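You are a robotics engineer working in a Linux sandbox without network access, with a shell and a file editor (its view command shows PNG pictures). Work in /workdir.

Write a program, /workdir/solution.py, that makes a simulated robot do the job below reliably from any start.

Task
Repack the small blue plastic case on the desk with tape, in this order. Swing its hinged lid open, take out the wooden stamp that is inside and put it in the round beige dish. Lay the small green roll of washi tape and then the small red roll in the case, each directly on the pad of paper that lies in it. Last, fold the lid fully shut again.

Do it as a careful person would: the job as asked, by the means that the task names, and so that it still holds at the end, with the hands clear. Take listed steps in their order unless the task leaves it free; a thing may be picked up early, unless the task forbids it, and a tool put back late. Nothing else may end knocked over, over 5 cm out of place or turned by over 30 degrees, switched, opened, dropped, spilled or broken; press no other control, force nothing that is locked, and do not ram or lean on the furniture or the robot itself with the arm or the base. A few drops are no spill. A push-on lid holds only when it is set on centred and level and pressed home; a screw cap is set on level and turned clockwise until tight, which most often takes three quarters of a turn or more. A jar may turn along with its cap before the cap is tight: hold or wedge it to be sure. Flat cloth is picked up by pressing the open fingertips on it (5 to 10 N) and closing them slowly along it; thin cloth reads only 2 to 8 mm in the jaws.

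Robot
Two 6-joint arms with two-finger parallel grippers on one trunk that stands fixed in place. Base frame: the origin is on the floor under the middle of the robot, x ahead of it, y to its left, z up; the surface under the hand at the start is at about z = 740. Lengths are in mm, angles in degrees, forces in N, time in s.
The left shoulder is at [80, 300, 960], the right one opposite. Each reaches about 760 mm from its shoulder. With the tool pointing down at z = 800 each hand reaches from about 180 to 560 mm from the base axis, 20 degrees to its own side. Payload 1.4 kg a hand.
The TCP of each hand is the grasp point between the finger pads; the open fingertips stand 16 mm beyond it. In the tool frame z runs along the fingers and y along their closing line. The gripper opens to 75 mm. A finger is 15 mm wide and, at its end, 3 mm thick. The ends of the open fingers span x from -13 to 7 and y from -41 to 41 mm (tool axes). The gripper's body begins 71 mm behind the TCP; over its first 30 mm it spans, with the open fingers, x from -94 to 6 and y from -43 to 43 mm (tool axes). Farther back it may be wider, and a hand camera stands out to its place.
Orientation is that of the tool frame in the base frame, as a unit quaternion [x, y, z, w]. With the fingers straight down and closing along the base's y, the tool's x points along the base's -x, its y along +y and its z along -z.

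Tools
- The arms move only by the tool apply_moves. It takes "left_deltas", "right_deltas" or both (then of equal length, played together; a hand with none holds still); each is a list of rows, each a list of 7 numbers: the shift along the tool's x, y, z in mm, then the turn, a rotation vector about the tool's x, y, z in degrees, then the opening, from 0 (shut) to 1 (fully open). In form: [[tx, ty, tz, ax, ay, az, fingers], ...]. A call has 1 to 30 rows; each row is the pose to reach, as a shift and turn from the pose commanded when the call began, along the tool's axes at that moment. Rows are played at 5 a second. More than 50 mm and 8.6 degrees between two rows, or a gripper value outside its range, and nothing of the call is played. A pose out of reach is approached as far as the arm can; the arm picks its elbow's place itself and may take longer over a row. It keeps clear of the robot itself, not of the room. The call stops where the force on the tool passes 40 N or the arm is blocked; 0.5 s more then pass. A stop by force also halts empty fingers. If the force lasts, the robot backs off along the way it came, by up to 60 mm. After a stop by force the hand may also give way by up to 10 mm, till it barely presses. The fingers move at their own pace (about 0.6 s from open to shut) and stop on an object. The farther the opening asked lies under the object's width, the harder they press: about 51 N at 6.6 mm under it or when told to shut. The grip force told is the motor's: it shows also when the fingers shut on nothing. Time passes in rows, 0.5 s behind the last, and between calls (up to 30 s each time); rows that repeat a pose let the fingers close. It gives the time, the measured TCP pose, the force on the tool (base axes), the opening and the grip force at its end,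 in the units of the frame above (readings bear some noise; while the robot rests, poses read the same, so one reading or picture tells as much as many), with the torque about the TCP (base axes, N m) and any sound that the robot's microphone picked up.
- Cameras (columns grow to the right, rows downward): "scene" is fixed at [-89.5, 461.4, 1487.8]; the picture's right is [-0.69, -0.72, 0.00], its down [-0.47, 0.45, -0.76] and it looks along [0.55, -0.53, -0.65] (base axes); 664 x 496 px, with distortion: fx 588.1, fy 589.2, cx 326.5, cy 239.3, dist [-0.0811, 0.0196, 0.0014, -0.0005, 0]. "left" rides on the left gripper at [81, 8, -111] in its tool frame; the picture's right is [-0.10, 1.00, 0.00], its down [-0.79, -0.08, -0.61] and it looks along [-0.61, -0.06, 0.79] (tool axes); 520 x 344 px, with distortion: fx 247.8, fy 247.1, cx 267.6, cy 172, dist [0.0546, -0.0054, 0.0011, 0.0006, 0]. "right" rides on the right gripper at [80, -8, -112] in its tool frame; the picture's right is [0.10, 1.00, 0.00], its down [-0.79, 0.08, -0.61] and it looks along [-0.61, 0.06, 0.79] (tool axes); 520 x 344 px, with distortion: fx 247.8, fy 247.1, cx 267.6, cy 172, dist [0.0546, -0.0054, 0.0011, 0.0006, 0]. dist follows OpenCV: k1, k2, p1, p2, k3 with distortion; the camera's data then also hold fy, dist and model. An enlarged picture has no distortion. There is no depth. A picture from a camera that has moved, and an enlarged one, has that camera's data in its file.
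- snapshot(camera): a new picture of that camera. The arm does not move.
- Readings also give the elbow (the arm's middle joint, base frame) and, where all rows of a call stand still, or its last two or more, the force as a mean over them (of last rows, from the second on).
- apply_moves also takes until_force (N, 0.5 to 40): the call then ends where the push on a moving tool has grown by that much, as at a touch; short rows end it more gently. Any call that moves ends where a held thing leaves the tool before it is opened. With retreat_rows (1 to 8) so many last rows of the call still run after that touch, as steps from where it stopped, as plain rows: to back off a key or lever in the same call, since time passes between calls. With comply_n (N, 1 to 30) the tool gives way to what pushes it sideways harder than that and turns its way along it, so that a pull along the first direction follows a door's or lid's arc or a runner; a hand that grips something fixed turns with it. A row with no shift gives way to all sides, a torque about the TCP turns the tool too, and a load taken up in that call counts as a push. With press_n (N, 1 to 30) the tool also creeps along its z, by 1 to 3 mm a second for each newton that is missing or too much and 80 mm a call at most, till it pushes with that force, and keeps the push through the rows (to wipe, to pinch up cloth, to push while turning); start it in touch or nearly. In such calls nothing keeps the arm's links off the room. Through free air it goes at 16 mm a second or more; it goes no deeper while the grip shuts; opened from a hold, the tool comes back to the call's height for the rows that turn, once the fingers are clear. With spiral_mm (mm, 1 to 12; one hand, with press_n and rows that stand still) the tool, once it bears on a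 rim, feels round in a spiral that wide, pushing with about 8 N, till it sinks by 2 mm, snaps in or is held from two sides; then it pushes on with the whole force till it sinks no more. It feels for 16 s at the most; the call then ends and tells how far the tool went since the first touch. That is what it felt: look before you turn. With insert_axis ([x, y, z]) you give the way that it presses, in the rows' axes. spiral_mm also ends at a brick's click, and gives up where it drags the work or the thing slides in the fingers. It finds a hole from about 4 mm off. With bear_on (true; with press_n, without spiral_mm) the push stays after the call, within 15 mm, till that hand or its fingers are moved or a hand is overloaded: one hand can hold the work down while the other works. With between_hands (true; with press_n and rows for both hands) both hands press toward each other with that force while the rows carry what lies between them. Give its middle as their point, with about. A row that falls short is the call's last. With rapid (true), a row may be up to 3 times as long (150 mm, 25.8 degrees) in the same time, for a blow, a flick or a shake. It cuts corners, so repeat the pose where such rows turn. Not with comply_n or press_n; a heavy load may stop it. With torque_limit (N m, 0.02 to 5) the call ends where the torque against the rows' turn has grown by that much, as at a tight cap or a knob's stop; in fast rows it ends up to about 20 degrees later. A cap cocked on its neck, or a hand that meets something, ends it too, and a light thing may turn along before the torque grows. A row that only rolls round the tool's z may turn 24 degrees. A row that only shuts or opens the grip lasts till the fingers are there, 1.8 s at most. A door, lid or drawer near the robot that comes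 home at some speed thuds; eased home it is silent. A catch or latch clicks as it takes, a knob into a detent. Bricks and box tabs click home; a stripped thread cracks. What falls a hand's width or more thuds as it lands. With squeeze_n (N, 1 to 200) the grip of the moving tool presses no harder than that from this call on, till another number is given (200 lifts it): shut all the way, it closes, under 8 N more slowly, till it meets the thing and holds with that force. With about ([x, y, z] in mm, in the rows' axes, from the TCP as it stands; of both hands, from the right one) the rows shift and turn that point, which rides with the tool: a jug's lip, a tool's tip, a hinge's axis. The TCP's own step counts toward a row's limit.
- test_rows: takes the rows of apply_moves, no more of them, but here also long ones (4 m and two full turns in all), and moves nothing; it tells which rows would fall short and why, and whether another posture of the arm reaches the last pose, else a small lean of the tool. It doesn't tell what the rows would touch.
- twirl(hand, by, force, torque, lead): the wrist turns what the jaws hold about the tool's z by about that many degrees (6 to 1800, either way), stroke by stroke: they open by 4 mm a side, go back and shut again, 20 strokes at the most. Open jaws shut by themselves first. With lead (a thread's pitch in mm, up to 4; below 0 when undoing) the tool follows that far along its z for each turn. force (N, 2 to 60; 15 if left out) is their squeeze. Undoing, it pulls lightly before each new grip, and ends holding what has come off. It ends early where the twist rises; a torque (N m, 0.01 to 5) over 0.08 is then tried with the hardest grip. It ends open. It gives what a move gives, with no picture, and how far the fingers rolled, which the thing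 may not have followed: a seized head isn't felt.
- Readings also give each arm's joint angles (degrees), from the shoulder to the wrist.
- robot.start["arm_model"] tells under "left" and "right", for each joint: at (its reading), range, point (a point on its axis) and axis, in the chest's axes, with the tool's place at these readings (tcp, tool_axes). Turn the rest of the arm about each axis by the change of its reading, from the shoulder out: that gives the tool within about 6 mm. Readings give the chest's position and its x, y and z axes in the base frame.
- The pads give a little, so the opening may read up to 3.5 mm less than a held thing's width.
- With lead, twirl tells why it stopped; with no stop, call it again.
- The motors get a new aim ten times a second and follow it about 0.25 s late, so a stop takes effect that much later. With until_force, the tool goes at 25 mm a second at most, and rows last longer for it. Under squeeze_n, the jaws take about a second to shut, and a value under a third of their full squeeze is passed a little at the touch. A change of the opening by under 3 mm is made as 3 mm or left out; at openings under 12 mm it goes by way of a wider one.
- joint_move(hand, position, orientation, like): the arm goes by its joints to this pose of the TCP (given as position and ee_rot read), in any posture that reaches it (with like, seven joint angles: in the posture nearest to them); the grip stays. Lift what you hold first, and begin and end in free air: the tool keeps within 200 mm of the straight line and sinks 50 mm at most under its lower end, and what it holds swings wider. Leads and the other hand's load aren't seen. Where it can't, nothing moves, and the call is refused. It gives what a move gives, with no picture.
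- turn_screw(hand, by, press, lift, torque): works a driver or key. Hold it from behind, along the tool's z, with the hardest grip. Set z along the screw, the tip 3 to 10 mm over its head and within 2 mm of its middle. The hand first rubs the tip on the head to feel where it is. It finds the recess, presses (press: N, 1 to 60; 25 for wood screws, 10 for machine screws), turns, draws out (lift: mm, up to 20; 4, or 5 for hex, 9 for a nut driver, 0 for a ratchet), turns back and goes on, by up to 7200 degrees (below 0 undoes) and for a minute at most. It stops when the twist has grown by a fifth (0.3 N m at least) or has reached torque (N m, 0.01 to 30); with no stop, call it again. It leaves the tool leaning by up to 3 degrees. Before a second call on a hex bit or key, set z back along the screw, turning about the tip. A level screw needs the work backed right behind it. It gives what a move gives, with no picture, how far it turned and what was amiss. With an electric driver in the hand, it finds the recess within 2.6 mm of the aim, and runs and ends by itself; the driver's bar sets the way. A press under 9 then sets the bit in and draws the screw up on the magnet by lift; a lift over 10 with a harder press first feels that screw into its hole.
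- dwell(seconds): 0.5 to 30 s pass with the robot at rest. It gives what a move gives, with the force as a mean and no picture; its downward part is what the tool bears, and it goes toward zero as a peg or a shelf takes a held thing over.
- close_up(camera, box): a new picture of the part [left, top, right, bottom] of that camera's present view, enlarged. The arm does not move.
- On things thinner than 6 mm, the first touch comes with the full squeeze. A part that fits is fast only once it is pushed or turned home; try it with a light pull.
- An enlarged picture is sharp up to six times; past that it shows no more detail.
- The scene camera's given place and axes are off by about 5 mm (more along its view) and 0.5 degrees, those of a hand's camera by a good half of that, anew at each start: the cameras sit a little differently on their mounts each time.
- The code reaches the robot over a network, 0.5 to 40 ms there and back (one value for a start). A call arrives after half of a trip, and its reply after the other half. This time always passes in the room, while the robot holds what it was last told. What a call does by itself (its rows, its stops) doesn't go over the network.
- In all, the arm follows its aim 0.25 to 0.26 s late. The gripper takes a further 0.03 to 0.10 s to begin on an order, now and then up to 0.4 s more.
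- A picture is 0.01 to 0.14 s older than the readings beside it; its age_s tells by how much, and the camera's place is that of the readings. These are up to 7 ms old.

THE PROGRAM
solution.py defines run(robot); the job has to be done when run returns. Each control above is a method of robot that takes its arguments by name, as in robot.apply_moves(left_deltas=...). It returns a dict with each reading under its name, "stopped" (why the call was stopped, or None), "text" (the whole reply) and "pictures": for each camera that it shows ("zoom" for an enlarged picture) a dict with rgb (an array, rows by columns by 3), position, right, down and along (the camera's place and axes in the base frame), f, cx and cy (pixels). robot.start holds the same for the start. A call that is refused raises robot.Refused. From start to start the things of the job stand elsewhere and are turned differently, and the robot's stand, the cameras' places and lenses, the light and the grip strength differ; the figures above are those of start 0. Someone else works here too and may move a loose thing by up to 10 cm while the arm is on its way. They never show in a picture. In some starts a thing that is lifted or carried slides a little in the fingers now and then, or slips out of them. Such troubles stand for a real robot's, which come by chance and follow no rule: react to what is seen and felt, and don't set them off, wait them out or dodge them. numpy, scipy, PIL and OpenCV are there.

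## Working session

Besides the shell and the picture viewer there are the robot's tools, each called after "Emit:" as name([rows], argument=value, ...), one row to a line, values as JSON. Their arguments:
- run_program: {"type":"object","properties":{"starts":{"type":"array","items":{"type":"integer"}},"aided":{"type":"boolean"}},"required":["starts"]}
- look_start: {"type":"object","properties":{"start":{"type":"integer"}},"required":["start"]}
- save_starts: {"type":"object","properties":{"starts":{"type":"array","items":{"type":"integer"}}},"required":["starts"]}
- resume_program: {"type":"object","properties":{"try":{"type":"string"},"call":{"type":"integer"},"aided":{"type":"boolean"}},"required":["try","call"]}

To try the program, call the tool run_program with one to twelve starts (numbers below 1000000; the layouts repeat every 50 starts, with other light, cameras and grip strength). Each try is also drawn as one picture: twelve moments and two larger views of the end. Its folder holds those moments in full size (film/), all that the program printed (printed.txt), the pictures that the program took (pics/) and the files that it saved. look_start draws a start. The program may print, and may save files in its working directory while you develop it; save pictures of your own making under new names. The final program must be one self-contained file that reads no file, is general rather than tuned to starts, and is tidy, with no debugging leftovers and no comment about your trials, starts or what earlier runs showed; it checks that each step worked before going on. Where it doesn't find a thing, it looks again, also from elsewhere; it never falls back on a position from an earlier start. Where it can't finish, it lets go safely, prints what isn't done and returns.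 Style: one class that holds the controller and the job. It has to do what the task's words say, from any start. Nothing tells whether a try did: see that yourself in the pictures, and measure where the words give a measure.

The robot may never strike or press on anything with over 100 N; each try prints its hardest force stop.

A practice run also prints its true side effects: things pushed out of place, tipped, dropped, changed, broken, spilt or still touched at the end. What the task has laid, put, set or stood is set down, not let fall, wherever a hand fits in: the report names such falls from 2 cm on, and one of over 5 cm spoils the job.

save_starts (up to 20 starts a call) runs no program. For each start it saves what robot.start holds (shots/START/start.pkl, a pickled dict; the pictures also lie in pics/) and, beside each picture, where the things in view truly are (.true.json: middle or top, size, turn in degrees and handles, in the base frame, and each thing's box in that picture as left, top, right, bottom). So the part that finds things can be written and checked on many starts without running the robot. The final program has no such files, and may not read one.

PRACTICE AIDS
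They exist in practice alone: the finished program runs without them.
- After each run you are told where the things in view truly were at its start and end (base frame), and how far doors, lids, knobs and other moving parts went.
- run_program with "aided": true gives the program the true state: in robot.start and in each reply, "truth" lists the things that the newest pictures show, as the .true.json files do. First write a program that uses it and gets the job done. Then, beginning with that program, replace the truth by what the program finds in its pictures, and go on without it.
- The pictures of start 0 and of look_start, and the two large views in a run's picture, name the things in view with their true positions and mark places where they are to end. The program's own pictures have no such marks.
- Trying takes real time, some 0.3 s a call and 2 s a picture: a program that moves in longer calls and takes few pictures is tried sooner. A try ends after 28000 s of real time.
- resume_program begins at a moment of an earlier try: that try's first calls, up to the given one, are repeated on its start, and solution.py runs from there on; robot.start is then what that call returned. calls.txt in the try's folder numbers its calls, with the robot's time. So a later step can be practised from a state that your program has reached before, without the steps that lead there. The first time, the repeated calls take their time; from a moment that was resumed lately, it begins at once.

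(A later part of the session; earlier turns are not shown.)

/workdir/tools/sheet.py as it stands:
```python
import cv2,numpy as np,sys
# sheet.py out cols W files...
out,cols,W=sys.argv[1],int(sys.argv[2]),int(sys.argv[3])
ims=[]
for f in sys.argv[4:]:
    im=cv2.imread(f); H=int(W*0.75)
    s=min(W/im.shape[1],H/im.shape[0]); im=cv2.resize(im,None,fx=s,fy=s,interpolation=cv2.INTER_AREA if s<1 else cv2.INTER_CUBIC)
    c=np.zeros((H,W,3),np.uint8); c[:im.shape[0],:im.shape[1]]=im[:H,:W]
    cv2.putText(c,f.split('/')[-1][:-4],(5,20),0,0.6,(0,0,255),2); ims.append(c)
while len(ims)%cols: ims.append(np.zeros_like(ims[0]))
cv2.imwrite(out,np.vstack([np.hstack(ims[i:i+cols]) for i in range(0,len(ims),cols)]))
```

Emit:
run_program(starts=[330,331,332,333,334,335,336,337,338,339])

```text
start 330: the program ran to its end; ended at 330 s after 177 calls; force stops 0; side effects: none; picture: runs/085_start330/film.png
truly, at the start (base frame, mm): autumn leaves project case lid middle [459.0, 70.0, 798.0], turned to -0.0 degrees (shut 0.0, open 170.0); rubber stamp middle [460.0, 70.0, 771.0], turned -180.0 degrees; sorting dish middle [486.0, 293.0, 758.0], turned 167.0 degrees; washi tape middle [347.0, -57.0, 747.0], turned 153.0 degrees; paper pad middle [460.0, 70.0, 750.0], turned -90.0 degrees; washi tape middle [562.0, -211.0, 747.0], turned 57.0 degrees; class card middle [400.0, -330.0, 741.0], turned -180.0 degrees; sequin packet middle [536.0, 485.0, 875.0], turned 179.0 degrees; sequin packet middle [532.0, 487.0, 846.0], turned 180.0 degrees; sequin packet middle [536.0, 486.0, 817.0], turned 178.0 degrees; basket middle [535.0, 490.0, 802.0], turned -90.0 degrees; sequin packet middle [531.0, 493.0, 788.0], turned -179.0 degrees; stapler arm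 middle [635.0, 339.0, 781.0], turned to -0.0 degrees (shut 0.0, open 9.0); sequin packet middle [532.0, 489.0, 759.0], turned -178.0 degrees; coloured pencil middle [648.0, 214.0, 910.0], turned -176.0 degrees; coloured pencil middle [646.0, 198.0, 910.0], turned -117.0 degrees
truly, at the end (base frame, mm): autumn leaves project case lid middle [455.0, 70.0, 798.0], turned to -0.0 degrees (shut 0.0, open 170.0); rubber stamp middle [486.0, 292.0, 760.0], turned 178.0 degrees; sorting dish middle [488.0, 293.0, 758.0], turned 166.0 degrees; washi tape middle [443.0, 93.0, 763.0], turned 131.0 degrees; paper pad middle [466.0, 70.0, 750.0], turned -93.0 degrees; washi tape middle [479.0, 49.0, 763.0], turned 56.0 degrees; sequin packet middle [536.0, 485.0, 875.0], turned 179.0 degrees; sequin packet middle [532.0, 487.0, 846.0], turned 180.0 degrees; sequin packet middle [536.0, 486.0, 817.0], turned 178.0 degrees; class card middle [400.0, -330.0, 741.0], turned -180.0 degrees; basket middle [535.0, 490.0, 802.0], turned -90.0 degrees; sequin packet middle [531.0, 493.0, 788.0], turned -179.0 degrees; sequin packet middle [532.0, 489.0, 759.0], turned -178.0 degrees; stapler arm middle [635.0, 339.0, 781.0], turned to -0.0 degrees (shut 0.0, open 9.0); coloured pencil middle [648.0, 214.0, 910.0], turned -176.0 degrees; coloured pencil middle [646.0, 198.0, 910.0], turned -117.0 degrees
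truly, parts that move: autumn leaves project case lid turns from 0 (shut) to 170 (open) degrees: -0 at the start, -0 to 106.1 on the way, -0 at the end; stapler arm turns from 0 (shut) to 9 (open) degrees: -0 at the start, -0 to -0 on the way, -0 at the end
Trying to lay the red roll in the case: something is in the way of setting down
The case is repacked and shut.

start 331: the program ran to its end; ended at 314 s after 165 calls; force stops 0; side effects: none; picture: runs/085_start331/film.png
truly, at the start (base frame, mm): autumn leaves project case lid middle [459.0, -30.0, 798.0], turned to -0.0 degrees (shut 0.0, open 170.0); rubber stamp middle [460.0, -30.0, 771.0], turned -180.0 degrees; sorting dish middle [518.0, 143.0, 758.0], turned -87.0 degrees; washi tape middle [410.0, -187.0, 747.0], turned -107.0 degrees; paper pad middle [460.0, -30.0, 750.0], turned -90.0 degrees; washi tape middle [486.0, -247.0, 747.0], turned -21.0 degrees; sequin packet middle [536.0, 385.0, 875.0], turned 179.0 degrees; sequin packet middle [532.0, 387.0, 846.0], turned 180.0 degrees; sequin packet middle [536.0, 386.0, 817.0], turned 178.0 degrees; sequin packet middle [531.0, 393.0, 788.0], turned -179.0 degrees; basket middle [535.0, 390.0, 802.0], turned -90.0 degrees; class card middle [400.0, -430.0, 741.0], turned -180.0 degrees; sequin packet middle [532.0, 389.0, 759.0], turned -178.0 degrees; stapler arm middle [635.0, 239.0, 781.0], turned to -0.0 degrees (shut 0.0, open 9.0); stapler middle [635.0, 240.0, 756.0], turned -100.0 degrees; gel pen middle [655.0, -209.0, 979.0], turned -31.0 degrees
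truly, at the end (base frame, mm): autumn leaves project case lid middle [450.0, -31.0, 798.0], turned to -0.0 degrees (shut 0.0, open 170.0); rubber stamp middle [519.0, 147.0, 760.0], turned 162.0 degrees; sorting dish middle [519.0, 144.0, 758.0], turned -87.0 degrees; washi tape middle [435.0, -8.0, 763.0], turned -106.0 degrees; paper pad middle [461.0, -31.0, 750.0], turned -89.0 degrees; washi tape middle [475.0, -53.0, 763.0], turned -39.0 degrees; sequin packet middle [536.0, 385.0, 875.0], turned 179.0 degrees; class card middle [400.0, -430.0, 741.0], turned -180.0 degrees; sequin packet middle [532.0, 387.0, 846.0], turned 180.0 degrees; sequin packet middle [536.0, 386.0, 817.0], turned 178.0 degrees; basket middle [535.0, 390.0, 802.0], turned -90.0 degrees; gel pen middle [655.0, -209.0, 979.0], turned -31.0 degrees; coloured pencil middle [648.0, 114.0, 910.0], turned -176.0 degrees; stapler arm middle [635.0, 239.0, 781.0], turned to -0.0 degrees (shut 0.0, open 9.0); gel pen middle [670.0, -318.0, 1006.0], turned 180.0 degrees; gel pen middle [667.0, -240.0, 1006.0], turned -177.0 degrees
truly, parts that move: autumn leaves project case lid turns from 0 (shut) to 170 (open) degrees: -0 at the start, -0 to 105.3 on the way, -0 at the end; stapler arm turns from 0 (shut) to 9 (open) degrees: -0 at the start, -0 to -0 on the way, -0 at the end
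The case is repacked and shut.

start 332: the program ran to its end; ended at 317 s after 162 calls; force stops 0; side effects: none; picture: runs/085_start332/film.png
truly, at the start (base frame, mm): autumn leaves project case lid middle [459.0, 70.0, 798.0], turned to -0.0 degrees (shut 0.0, open 170.0); rubber stamp middle [460.0, 70.0, 771.0], turned -180.0 degrees; sorting dish middle [386.0, 374.0, 758.0], turned -3.0 degrees; washi tape middle [381.0, -151.0, 747.0], turned -48.0 degrees; paper pad middle [460.0, 70.0, 750.0], turned -90.0 degrees; washi tape middle [481.0, -243.0, 747.0], turned 5.0 degrees; class card middle [400.0, -330.0, 741.0], turned -180.0 degrees; sequin packet middle [536.0, 485.0, 875.0], turned 179.0 degrees; sequin packet middle [532.0, 487.0, 846.0], turned 180.0 degrees; sequin packet middle [536.0, 486.0, 817.0], turned 178.0 degrees; basket middle [535.0, 490.0, 802.0], turned -90.0 degrees; sequin packet middle [531.0, 493.0, 788.0], turned -179.0 degrees; stapler arm middle [635.0, 339.0, 781.0], turned to -0.0 degrees (shut 0.0, open 9.0); sequin packet middle [532.0, 489.0, 759.0], turned -178.0 degrees; coloured pencil middle [648.0, 214.0, 910.0], turned -176.0 degrees; project case middle [460.0, 70.0, 768.0], turned -90.0 degrees
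truly, at the end (base frame, mm): autumn leaves project case lid middle [456.0, 73.0, 798.0], turned to -0.0 degrees (shut 0.0, open 170.0); rubber stamp middle [386.0, 377.0, 760.0], turned -167.0 degrees; sorting dish middle [390.0, 376.0, 758.0], turned -4.0 degrees; washi tape middle [438.0, 93.0, 763.0], turned -57.0 degrees; paper pad middle [467.0, 73.0, 750.0], turned -88.0 degrees; washi tape middle [481.0, 51.0, 763.0], turned -15.0 degrees; class card middle [400.0, -330.0, 741.0], turned -180.0 degrees; sequin packet middle [536.0, 485.0, 875.0], turned 179.0 degrees; sequin packet middle [532.0, 487.0, 846.0], turned 180.0 degrees; sequin packet middle [536.0, 486.0, 817.0], turned 178.0 degrees; basket middle [535.0, 490.0, 802.0], turned -90.0 degrees; sequin packet middle [531.0, 493.0, 788.0], turned -179.0 degrees; sequin packet middle [532.0, 489.0, 759.0], turned -178.0 degrees; gel pen middle [655.0, -109.0, 979.0], turned -31.0 degrees; gel pen middle [670.0, -218.0, 1006.0], turned 180.0 degrees; gel pen middle [667.0, -140.0, 1006.0], turned -177.0 degrees
truly, parts that move: autumn leaves project case lid turns from 0 (shut) to 170 (open) degrees: -0 at the start, -0 to 105.1 on the way, -0 at the end; stapler arm turns from 0 (shut) to 9 (open) degrees: -0 at the start, -0 to -0 on the way, -0 at the end
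The case is repacked and shut.

start 333: the program ran to its end; ended at 318 s after 161 calls; force stops 0; side effects: none; picture: runs/085_start333/film.png
truly, at the start (base frame, mm): autumn leaves project case lid middle [509.0, 70.0, 798.0], turned to -0.0 degrees (shut 0.0, open 170.0); rubber stamp middle [510.0, 70.0, 771.0], turned -180.0 degrees; sorting dish middle [455.0, 302.0, 758.0], turned -19.0 degrees; washi tape middle [473.0, -218.0, 747.0], turned -145.0 degrees; paper pad middle [510.0, 70.0, 750.0], turned -90.0 degrees; washi tape middle [612.0, -305.0, 747.0], turned -162.0 degrees; class card middle [450.0, -330.0, 741.0], turned -180.0 degrees; sequin packet middle [586.0, 485.0, 875.0], turned 179.0 degrees; sequin packet middle [582.0, 487.0, 846.0], turned 180.0 degrees; sequin packet middle [586.0, 486.0, 817.0], turned 178.0 degrees; basket middle [585.0, 490.0, 802.0], turned -90.0 degrees; sequin packet middle [581.0, 493.0, 788.0], turned -179.0 degrees; project case middle [510.0, 70.0, 768.0], turned -90.0 degrees; sequin packet middle [582.0, 489.0, 759.0], turned -178.0 degrees; stapler arm middle [685.0, 339.0, 781.0], turned to -0.0 degrees (shut 0.0, open 9.0); coloured pencil middle [698.0, 214.0, 910.0], turned -176.0 degrees
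truly, at the end (base frame, mm): autumn leaves project case lid middle [477.0, 75.0, 798.0], turned to -0.0 degrees (shut 0.0, open 170.0); rubber stamp middle [452.0, 307.0, 760.0], turned -178.0 degrees; sorting dish middle [455.0, 305.0, 758.0], turned -19.0 degrees; washi tape middle [460.0, 96.0, 763.0], turned -137.0 degrees; paper pad middle [488.0, 75.0, 750.0], turned -91.0 degrees; washi tape middle [500.0, 53.0, 763.0], turned -170.0 degrees; sequin packet middle [586.0, 485.0, 875.0], turned 179.0 degrees; sequin packet middle [582.0, 487.0, 846.0], turned 180.0 degrees; class card middle [450.0, -330.0, 741.0], turned 180.0 degrees; sequin packet middle [586.0, 486.0, 817.0], turned 178.0 degrees; basket middle [585.0, 490.0, 802.0], turned -90.0 degrees; sequin packet middle [581.0, 493.0, 788.0], turned -179.0 degrees; sequin packet middle [582.0, 489.0, 759.0], turned -178.0 degrees; coloured pencil middle [698.0, 214.0, 910.0], turned -176.0 degrees; stapler arm middle [685.0, 339.0, 781.0], turned to -0.0 degrees (shut 0.0, open 9.0); gel pen middle [705.0, -109.0, 979.0], turned -31.0 degrees
truly, parts that move: autumn leaves project case lid turns from 0 (shut) to 170 (open) degrees: -0 at the start, -0 to 107.5 on the way, -0 at the end; stapler arm turns from 0 (shut) to 9 (open) degrees: -0 at the start, -0 to -0 on the way, -0 at the end
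The case is repacked and shut.

start 334: the program ran to its end; ended at 319 s after 163 calls; force stops 0; side effects: none; picture: runs/085_start334/film.png
truly, at the start (base frame, mm): autumn leaves project case lid middle [459.0, 70.0, 798.0], turned to -0.0 degrees (shut 0.0, open 170.0); rubber stamp middle [460.0, 70.0, 771.0], turned -180.0 degrees; sorting dish middle [530.0, 252.0, 758.0], turned -7.0 degrees; washi tape middle [409.0, -168.0, 747.0], turned -101.0 degrees; paper pad middle [460.0, 70.0, 750.0], turned -90.0 degrees; washi tape middle [525.0, -77.0, 747.0], turned -164.0 degrees; class card middle [400.0, -330.0, 741.0], turned -180.0 degrees; sequin packet middle [536.0, 485.0, 875.0], turned 179.0 degrees; sequin packet middle [532.0, 487.0, 846.0], turned 180.0 degrees; sequin packet middle [536.0, 486.0, 817.0], turned 178.0 degrees; basket middle [535.0, 490.0, 802.0], turned -90.0 degrees; sequin packet middle [531.0, 493.0, 788.0], turned -179.0 degrees; stapler arm middle [635.0, 339.0, 781.0], turned to -0.0 degrees (shut 0.0, open 9.0); sequin packet middle [532.0, 489.0, 759.0], turned -178.0 degrees; coloured pencil middle [648.0, 214.0, 910.0], turned -176.0 degrees; project case middle [460.0, 70.0, 768.0], turned -90.0 degrees
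truly, at the end (base frame, mm): autumn leaves project case lid middle [452.0, 70.0, 798.0], turned to -0.0 degrees (shut 0.0, open 170.0); rubber stamp middle [529.0, 255.0, 760.0], turned 172.0 degrees; sorting dish middle [531.0, 252.0, 758.0], turned -7.0 degrees; washi tape middle [438.0, 92.0, 763.0], turned -102.0 degrees; paper pad middle [463.0, 70.0, 750.0], turned -91.0 degrees; washi tape middle [477.0, 48.0, 763.0], turned 135.0 degrees; sequin packet middle [536.0, 485.0, 875.0], turned 179.0 degrees; sequin packet middle [532.0, 487.0, 846.0], turned 180.0 degrees; class card middle [400.0, -330.0, 741.0], turned -180.0 degrees; sequin packet middle [536.0, 486.0, 817.0], turned 178.0 degrees; basket middle [535.0, 490.0, 802.0], turned -90.0 degrees; sequin packet middle [532.0, 489.0, 759.0], turned -178.0 degrees; gel pen middle [655.0, -109.0, 979.0], turned -31.0 degrees; gel pen middle [670.0, -218.0, 1006.0], turned 180.0 degrees; gel pen middle [667.0, -140.0, 1006.0], turned -177.0 degrees; coloured pencil middle [648.0, 214.0, 910.0], turned -176.0 degrees
truly, parts that move: autumn leaves project case lid turns from 0 (shut) to 170 (open) degrees: -0 at the start, -0 to 106.4 on the way, -0 at the end; stapler arm turns from 0 (shut) to 9 (open) degrees: -0 at the start, -0 to -0 on the way, -0 at the end
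The case is repacked and shut.

start 335: the program ran to its end; ended at 307 s after 158 calls; force stops 0; side effects: none; picture: runs/085_start335/film.png
truly, at the start (base frame, mm): autumn leaves project case lid middle [459.0, 20.0, 798.0], turned to -0.0 degrees (shut 0.0, open 170.0); rubber stamp middle [460.0, 20.0, 771.0], turned -180.0 degrees; sorting dish middle [378.0, 272.0, 758.0], turned 94.0 degrees; washi tape middle [405.0, -188.0, 747.0], turned 136.0 degrees; paper pad middle [460.0, 20.0, 750.0], turned -90.0 degrees; washi tape middle [520.0, -279.0, 747.0], turned -164.0 degrees; class card middle [400.0, -380.0, 741.0], turned -180.0 degrees; sequin packet middle [536.0, 435.0, 875.0], turned 179.0 degrees; sequin packet middle [532.0, 437.0, 846.0], turned 180.0 degrees; sequin packet middle [536.0, 436.0, 817.0], turned 178.0 degrees; basket middle [535.0, 440.0, 802.0], turned -90.0 degrees; sequin packet middle [531.0, 443.0, 788.0], turned -179.0 degrees; sequin packet middle [532.0, 439.0, 759.0], turned -178.0 degrees; stapler arm middle [635.0, 289.0, 781.0], turned to -0.0 degrees (shut 0.0, open 9.0); stapler middle [635.0, 290.0, 756.0], turned -100.0 degrees; coloured pencil middle [646.0, 148.0, 910.0], turned -117.0 degrees
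truly, at the end (base frame, mm): autumn leaves project case lid middle [452.0, 25.0, 798.0], turned to -0.0 degrees (shut 0.0, open 170.0); rubber stamp middle [376.0, 274.0, 760.0], turned 172.0 degrees; sorting dish middle [381.0, 272.0, 758.0], turned 94.0 degrees; washi tape middle [436.0, 45.0, 763.0], turned 136.0 degrees; paper pad middle [464.0, 25.0, 750.0], turned -88.0 degrees; washi tape middle [477.0, 3.0, 763.0], turned -172.0 degrees; sequin packet middle [536.0, 435.0, 875.0], turned 179.0 degrees; class card middle [400.0, -380.0, 741.0], turned -180.0 degrees; sequin packet middle [532.0, 437.0, 846.0], turned 180.0 degrees; sequin packet middle [536.0, 436.0, 817.0], turned 178.0 degrees; basket middle [535.0, 440.0, 802.0], turned -90.0 degrees; sequin packet middle [531.0, 443.0, 788.0], turned -179.0 degrees; sequin packet middle [532.0, 439.0, 759.0], turned -178.0 degrees; gel pen middle [655.0, -159.0, 979.0], turned -31.0 degrees; gel pen middle [670.0, -268.0, 1006.0], turned 180.0 degrees; gel pen middle [667.0, -190.0, 1006.0], turned -177.0 degrees
truly, parts that move: autumn leaves project case lid turns from 0 (shut) to 170 (open) degrees: -0 at the start, -0 to 105.6 on the way, -0 at the end; stapler arm turns from 0 (shut) to 9 (open) degrees: -0 at the start, -0 to -0 on the way, -0 at the end
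The case is repacked and shut.

start 336: the program ran to its end; ended at 317 s after 162 calls; force stops 0; side effects: none; picture: runs/085_start336/film.png
truly, at the start (base frame, mm): autumn leaves project case lid middle [509.0, 70.0, 798.0], turned to -0.0 degrees (shut 0.0, open 170.0); rubber stamp middle [510.0, 70.0, 771.0], turned -180.0 degrees; sorting dish middle [523.0, 255.0, 758.0], turned -146.0 degrees; washi tape middle [548.0, -255.0, 747.0], turned 104.0 degrees; paper pad middle [510.0, 70.0, 750.0], turned -90.0 degrees; washi tape middle [548.0, -168.0, 747.0], turned 83.0 degrees; class card middle [450.0, -330.0, 741.0], turned -180.0 degrees; sequin packet middle [586.0, 485.0, 875.0], turned 179.0 degrees; sequin packet middle [582.0, 487.0, 846.0], turned 180.0 degrees; sequin packet middle [586.0, 486.0, 817.0], turned 178.0 degrees; basket middle [585.0, 490.0, 802.0], turned -90.0 degrees; sequin packet middle [581.0, 493.0, 788.0], turned -179.0 degrees; project case middle [510.0, 70.0, 768.0], turned -90.0 degrees; sequin packet middle [582.0, 489.0, 759.0], turned -178.0 degrees; stapler arm middle [685.0, 339.0, 781.0], turned to -0.0 degrees (shut 0.0, open 9.0); stapler middle [685.0, 340.0, 756.0], turned -100.0 degrees
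truly, at the end (base frame, mm): autumn leaves project case lid middle [480.0, 75.0, 798.0], turned to -0.0 degrees (shut 0.0, open 170.0); rubber stamp middle [521.0, 258.0, 760.0], turned 172.0 degrees; sorting dish middle [524.0, 255.0, 758.0], turned -147.0 degrees; washi tape middle [464.0, 95.0, 763.0], turned 125.0 degrees; paper pad middle [491.0, 75.0, 750.0], turned -88.0 degrees; washi tape middle [505.0, 54.0, 763.0], turned 60.0 degrees; sequin packet middle [586.0, 485.0, 875.0], turned 179.0 degrees; sequin packet middle [582.0, 487.0, 846.0], turned 180.0 degrees; class card middle [450.0, -330.0, 741.0], turned -180.0 degrees; sequin packet middle [586.0, 486.0, 817.0], turned 178.0 degrees; basket middle [585.0, 490.0, 802.0], turned -90.0 degrees; sequin packet middle [581.0, 493.0, 788.0], turned -179.0 degrees; sequin packet middle [582.0, 489.0, 759.0], turned -178.0 degrees; gel pen middle [705.0, -109.0, 979.0], turned -31.0 degrees; gel pen middle [717.0, -140.0, 1006.0], turned -177.0 degrees; gel pen middle [720.0, -218.0, 1006.0], turned 180.0 degrees
truly, parts that move: autumn leaves project case lid turns from 0 (shut) to 170 (open) degrees: -0 at the start, -0 to 106.7 on the way, -0 at the end; stapler arm turns from 0 (shut) to 9 (open) degrees: -0 at the start, -0 to -0 on the way, -0 at the end; foil machine motor switch slides from 0 (shut) to 14 (open) mm: 0 at the start, 0 to 0 on the way, 0 at the end
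The case is repacked and shut.

start 337: the program ran to its end; ended at 316 s after 160 calls; force stops 0; side effects: none; picture: runs/085_start337/film.png
truly, at the start (base frame, mm): autumn leaves project case lid middle [409.0, 70.0, 798.0], turned to -0.0 degrees (shut 0.0, open 170.0); rubber stamp middle [410.0, 70.0, 771.0], turned -180.0 degrees; sorting dish middle [462.0, 230.0, 758.0], turned -99.0 degrees; washi tape middle [305.0, -164.0, 747.0], turned 56.0 degrees; paper pad middle [410.0, 70.0, 750.0], turned -90.0 degrees; washi tape middle [507.0, -234.0, 747.0], turned 61.0 degrees; class card middle [350.0, -330.0, 741.0], turned -180.0 degrees; sequin packet middle [486.0, 485.0, 875.0], turned 179.0 degrees; sequin packet middle [482.0, 487.0, 846.0], turned 180.0 degrees; sequin packet middle [486.0, 486.0, 817.0], turned 178.0 degrees; stapler arm middle [585.0, 339.0, 781.0], turned to -0.0 degrees (shut 0.0, open 9.0); coloured pencil middle [598.0, 214.0, 910.0], turned -176.0 degrees; coloured pencil middle [596.0, 198.0, 910.0], turned -117.0 degrees; coloured pencil middle [612.0, 220.0, 910.0], turned 124.0 degrees; basket middle [485.0, 490.0, 802.0], turned -90.0 degrees; stapler middle [585.0, 340.0, 756.0], turned -100.0 degrees
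truly, at the end (base frame, mm): autumn leaves project case lid middle [405.0, 71.0, 798.0], turned to -0.0 degrees (shut 0.0, open 170.0); rubber stamp middle [460.0, 234.0, 760.0], turned -177.0 degrees; sorting dish middle [462.0, 231.0, 758.0], turned -98.0 degrees; washi tape middle [390.0, 93.0, 763.0], turned 8.0 degrees; paper pad middle [415.0, 72.0, 750.0], turned -86.0 degrees; washi tape middle [432.0, 47.0, 763.0], turned 44.0 degrees; sequin packet middle [486.0, 485.0, 875.0], turned 179.0 degrees; sequin packet middle [482.0, 487.0, 846.0], turned 180.0 degrees; class card middle [350.0, -330.0, 741.0], turned -180.0 degrees; sequin packet middle [486.0, 486.0, 817.0], turned 178.0 degrees; basket middle [485.0, 490.0, 802.0], turned -90.0 degrees; sequin packet middle [481.0, 493.0, 788.0], turned -179.0 degrees; sequin packet middle [482.0, 489.0, 759.0], turned -178.0 degrees; gel pen middle [605.0, -109.0, 979.0], turned -31.0 degrees; gel pen middle [620.0, -218.0, 1006.0], turned 180.0 degrees; gel pen middle [617.0, -140.0, 1006.0], turned -177.0 degrees
truly, parts that move: autumn leaves project case lid turns from 0 (shut) to 170 (open) degrees: -0 at the start, -0 to 105.3 on the way, -0 at the end; stapler arm turns from 0 (shut) to 9 (open) degrees: -0 at the start, -0 to -0 on the way, -0 at the end
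The case is repacked and shut.

start 338: the program ran to its end; ended at 311 s after 162 calls; force stops 0; side effects: none; picture: runs/085_start338/film.png
truly, at the start (base frame, mm): autumn leaves project case lid middle [509.0, -30.0, 798.0], turned to -0.0 degrees (shut 0.0, open 170.0); rubber stamp middle [510.0, -30.0, 771.0], turned -180.0 degrees; sorting dish middle [436.0, 157.0, 758.0], turned 98.0 degrees; washi tape middle [482.0, -201.0, 747.0], turned -166.0 degrees; paper pad middle [510.0, -30.0, 750.0], turned -90.0 degrees; washi tape middle [568.0, -251.0, 747.0], turned -69.0 degrees; class card middle [450.0, -430.0, 741.0], turned -180.0 degrees; sequin packet middle [586.0, 385.0, 875.0], turned 179.0 degrees; sequin packet middle [582.0, 387.0, 846.0], turned 180.0 degrees; sequin packet middle [586.0, 386.0, 817.0], turned 178.0 degrees; sequin packet middle [581.0, 393.0, 788.0], turned -179.0 degrees; basket middle [585.0, 390.0, 802.0], turned -90.0 degrees; sequin packet middle [582.0, 389.0, 759.0], turned -178.0 degrees; stapler arm middle [685.0, 239.0, 781.0], turned to -0.0 degrees (shut 0.0, open 9.0); project case middle [510.0, -30.0, 768.0], turned -90.0 degrees; stapler middle [685.0, 240.0, 756.0], turned -100.0 degrees
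truly, at the end (base frame, mm): autumn leaves project case lid middle [483.0, -33.0, 798.0], turned to -0.0 degrees (shut 0.0, open 170.0); rubber stamp middle [437.0, 159.0, 760.0], turned 159.0 degrees; sorting dish middle [437.0, 157.0, 758.0], turned 98.0 degrees; washi tape middle [470.0, -10.0, 763.0], turned -157.0 degrees; paper pad middle [495.0, -33.0, 750.0], turned -91.0 degrees; washi tape middle [507.0, -55.0, 763.0], turned -88.0 degrees; sequin packet middle [586.0, 385.0, 875.0], turned 179.0 degrees; sequin packet middle [582.0, 387.0, 846.0], turned 180.0 degrees; class card middle [450.0, -430.0, 741.0], turned -180.0 degrees; sequin packet middle [586.0, 386.0, 817.0], turned 178.0 degrees; basket middle [585.0, 390.0, 802.0], turned -90.0 degrees; sequin packet middle [581.0, 393.0, 788.0], turned -179.0 degrees; sequin packet middle [582.0, 389.0, 759.0], turned -178.0 degrees; coloured pencil middle [698.0, 114.0, 910.0], turned -176.0 degrees; stapler arm middle [685.0, 239.0, 781.0], turned to -0.0 degrees (shut 0.0, open 9.0); coloured pencil middle [696.0, 98.0, 910.0], turned -117.0 degrees
truly, parts that move: autumn leaves project case lid turns from 0 (shut) to 170 (open) degrees: -0 at the start, -0 to 106.8 on the way, -0 at the end; stapler arm turns from 0 (shut) to 9 (open) degrees: -0 at the start, -0 to -0 on the way, -0 at the end
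The case is repacked and shut.

start 339: the program ran to its end; ended at 332 s after 173 calls; force stops 0; side effects: none; picture: runs/085_start339/film.png
truly, at the start (base frame, mm): autumn leaves project case lid middle [459.0, 70.0, 798.0], turned to -0.0 degrees (shut 0.0, open 170.0); rubber stamp middle [460.0, 70.0, 771.0], turned -180.0 degrees; sorting dish middle [464.0, 250.0, 758.0], turned -167.0 degrees; washi tape middle [355.0, -69.0, 747.0], turned -106.0 degrees; paper pad middle [460.0, 70.0, 750.0], turned -90.0 degrees; washi tape middle [511.0, -270.0, 747.0], turned -118.0 degrees; class card middle [400.0, -330.0, 741.0], turned -180.0 degrees; sequin packet middle [536.0, 485.0, 875.0], turned 179.0 degrees; sequin packet middle [532.0, 487.0, 846.0], turned 180.0 degrees; sequin packet middle [536.0, 486.0, 817.0], turned 178.0 degrees; basket middle [535.0, 490.0, 802.0], turned -90.0 degrees; sequin packet middle [531.0, 493.0, 788.0], turned -179.0 degrees; stapler arm middle [635.0, 339.0, 781.0], turned to -0.0 degrees (shut 0.0, open 9.0); sequin packet middle [532.0, 489.0, 759.0], turned -178.0 degrees; coloured pencil middle [648.0, 214.0, 910.0], turned -176.0 degrees; coloured pencil middle [646.0, 198.0, 910.0], turned -117.0 degrees
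truly, at the end (base frame, mm): autumn leaves project case lid middle [456.0, 73.0, 798.0], turned to -0.0 degrees (shut 0.0, open 170.0); rubber stamp middle [466.0, 251.0, 760.0], turned 171.0 degrees; sorting dish middle [465.0, 250.0, 758.0], turned -167.0 degrees; washi tape middle [440.0, 95.0, 763.0], turned -135.0 degrees; paper pad middle [467.0, 73.0, 750.0], turned -88.0 degrees; washi tape middle [480.0, 49.0, 763.0], turned -133.0 degrees; sequin packet middle [536.0, 485.0, 875.0], turned 179.0 degrees; class card middle [400.0, -330.0, 741.0], turned -180.0 degrees; sequin packet middle [532.0, 487.0, 846.0], turned 180.0 degrees; sequin packet middle [536.0, 486.0, 817.0], turned 178.0 degrees; basket middle [535.0, 490.0, 802.0], turned -90.0 degrees; sequin packet middle [531.0, 493.0, 788.0], turned -179.0 degrees; sequin packet middle [532.0, 489.0, 759.0], turned -178.0 degrees; gel pen middle [655.0, -109.0, 979.0], turned -31.0 degrees; gel pen middle [670.0, -218.0, 1006.0], turned 180.0 degrees; gel pen middle [667.0, -140.0, 1006.0], turned -177.0 degrees
truly, parts that move: autumn leaves project case lid turns from 0 (shut) to 170 (open) degrees: -0 at the start, -0 to 105.4 on the way, -0 at the end; stapler arm turns from 0 (shut) to 9 (open) degrees: -0 at the start, -0 to -0 on the way, -0 at the end
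Trying to lay the red roll in the case: the red roll is no longer where it was
The case is repacked and shut.
```

```bash
cd /workdir && cmp solution.py keep/solution_084.py && ls runs/085_start330/pics/*right.png | tail -8 | tr '\n' ' '; F=$(ls runs/085_start330/pics/*right.png | tail -4 | head -3); python tools/sheet.py /workdir/view/s.jpg 3 560 runs/084_start329/pics/162_right.png runs/084_start329/pics/173_right.png runs/084_start329/pics/183_right.png $F
```

```text
runs/085_start330/pics/153_right.png runs/085_start330/pics/156_right.png runs/085_start330/pics/158_right.png runs/085_start330/pics/161_right.png runs/085_start330/pics/166_right.png runs/085_start330/pics/175_right.png runs/085_start330/pics/185_right.png runs/085_start330/pics/207_right.png 
```

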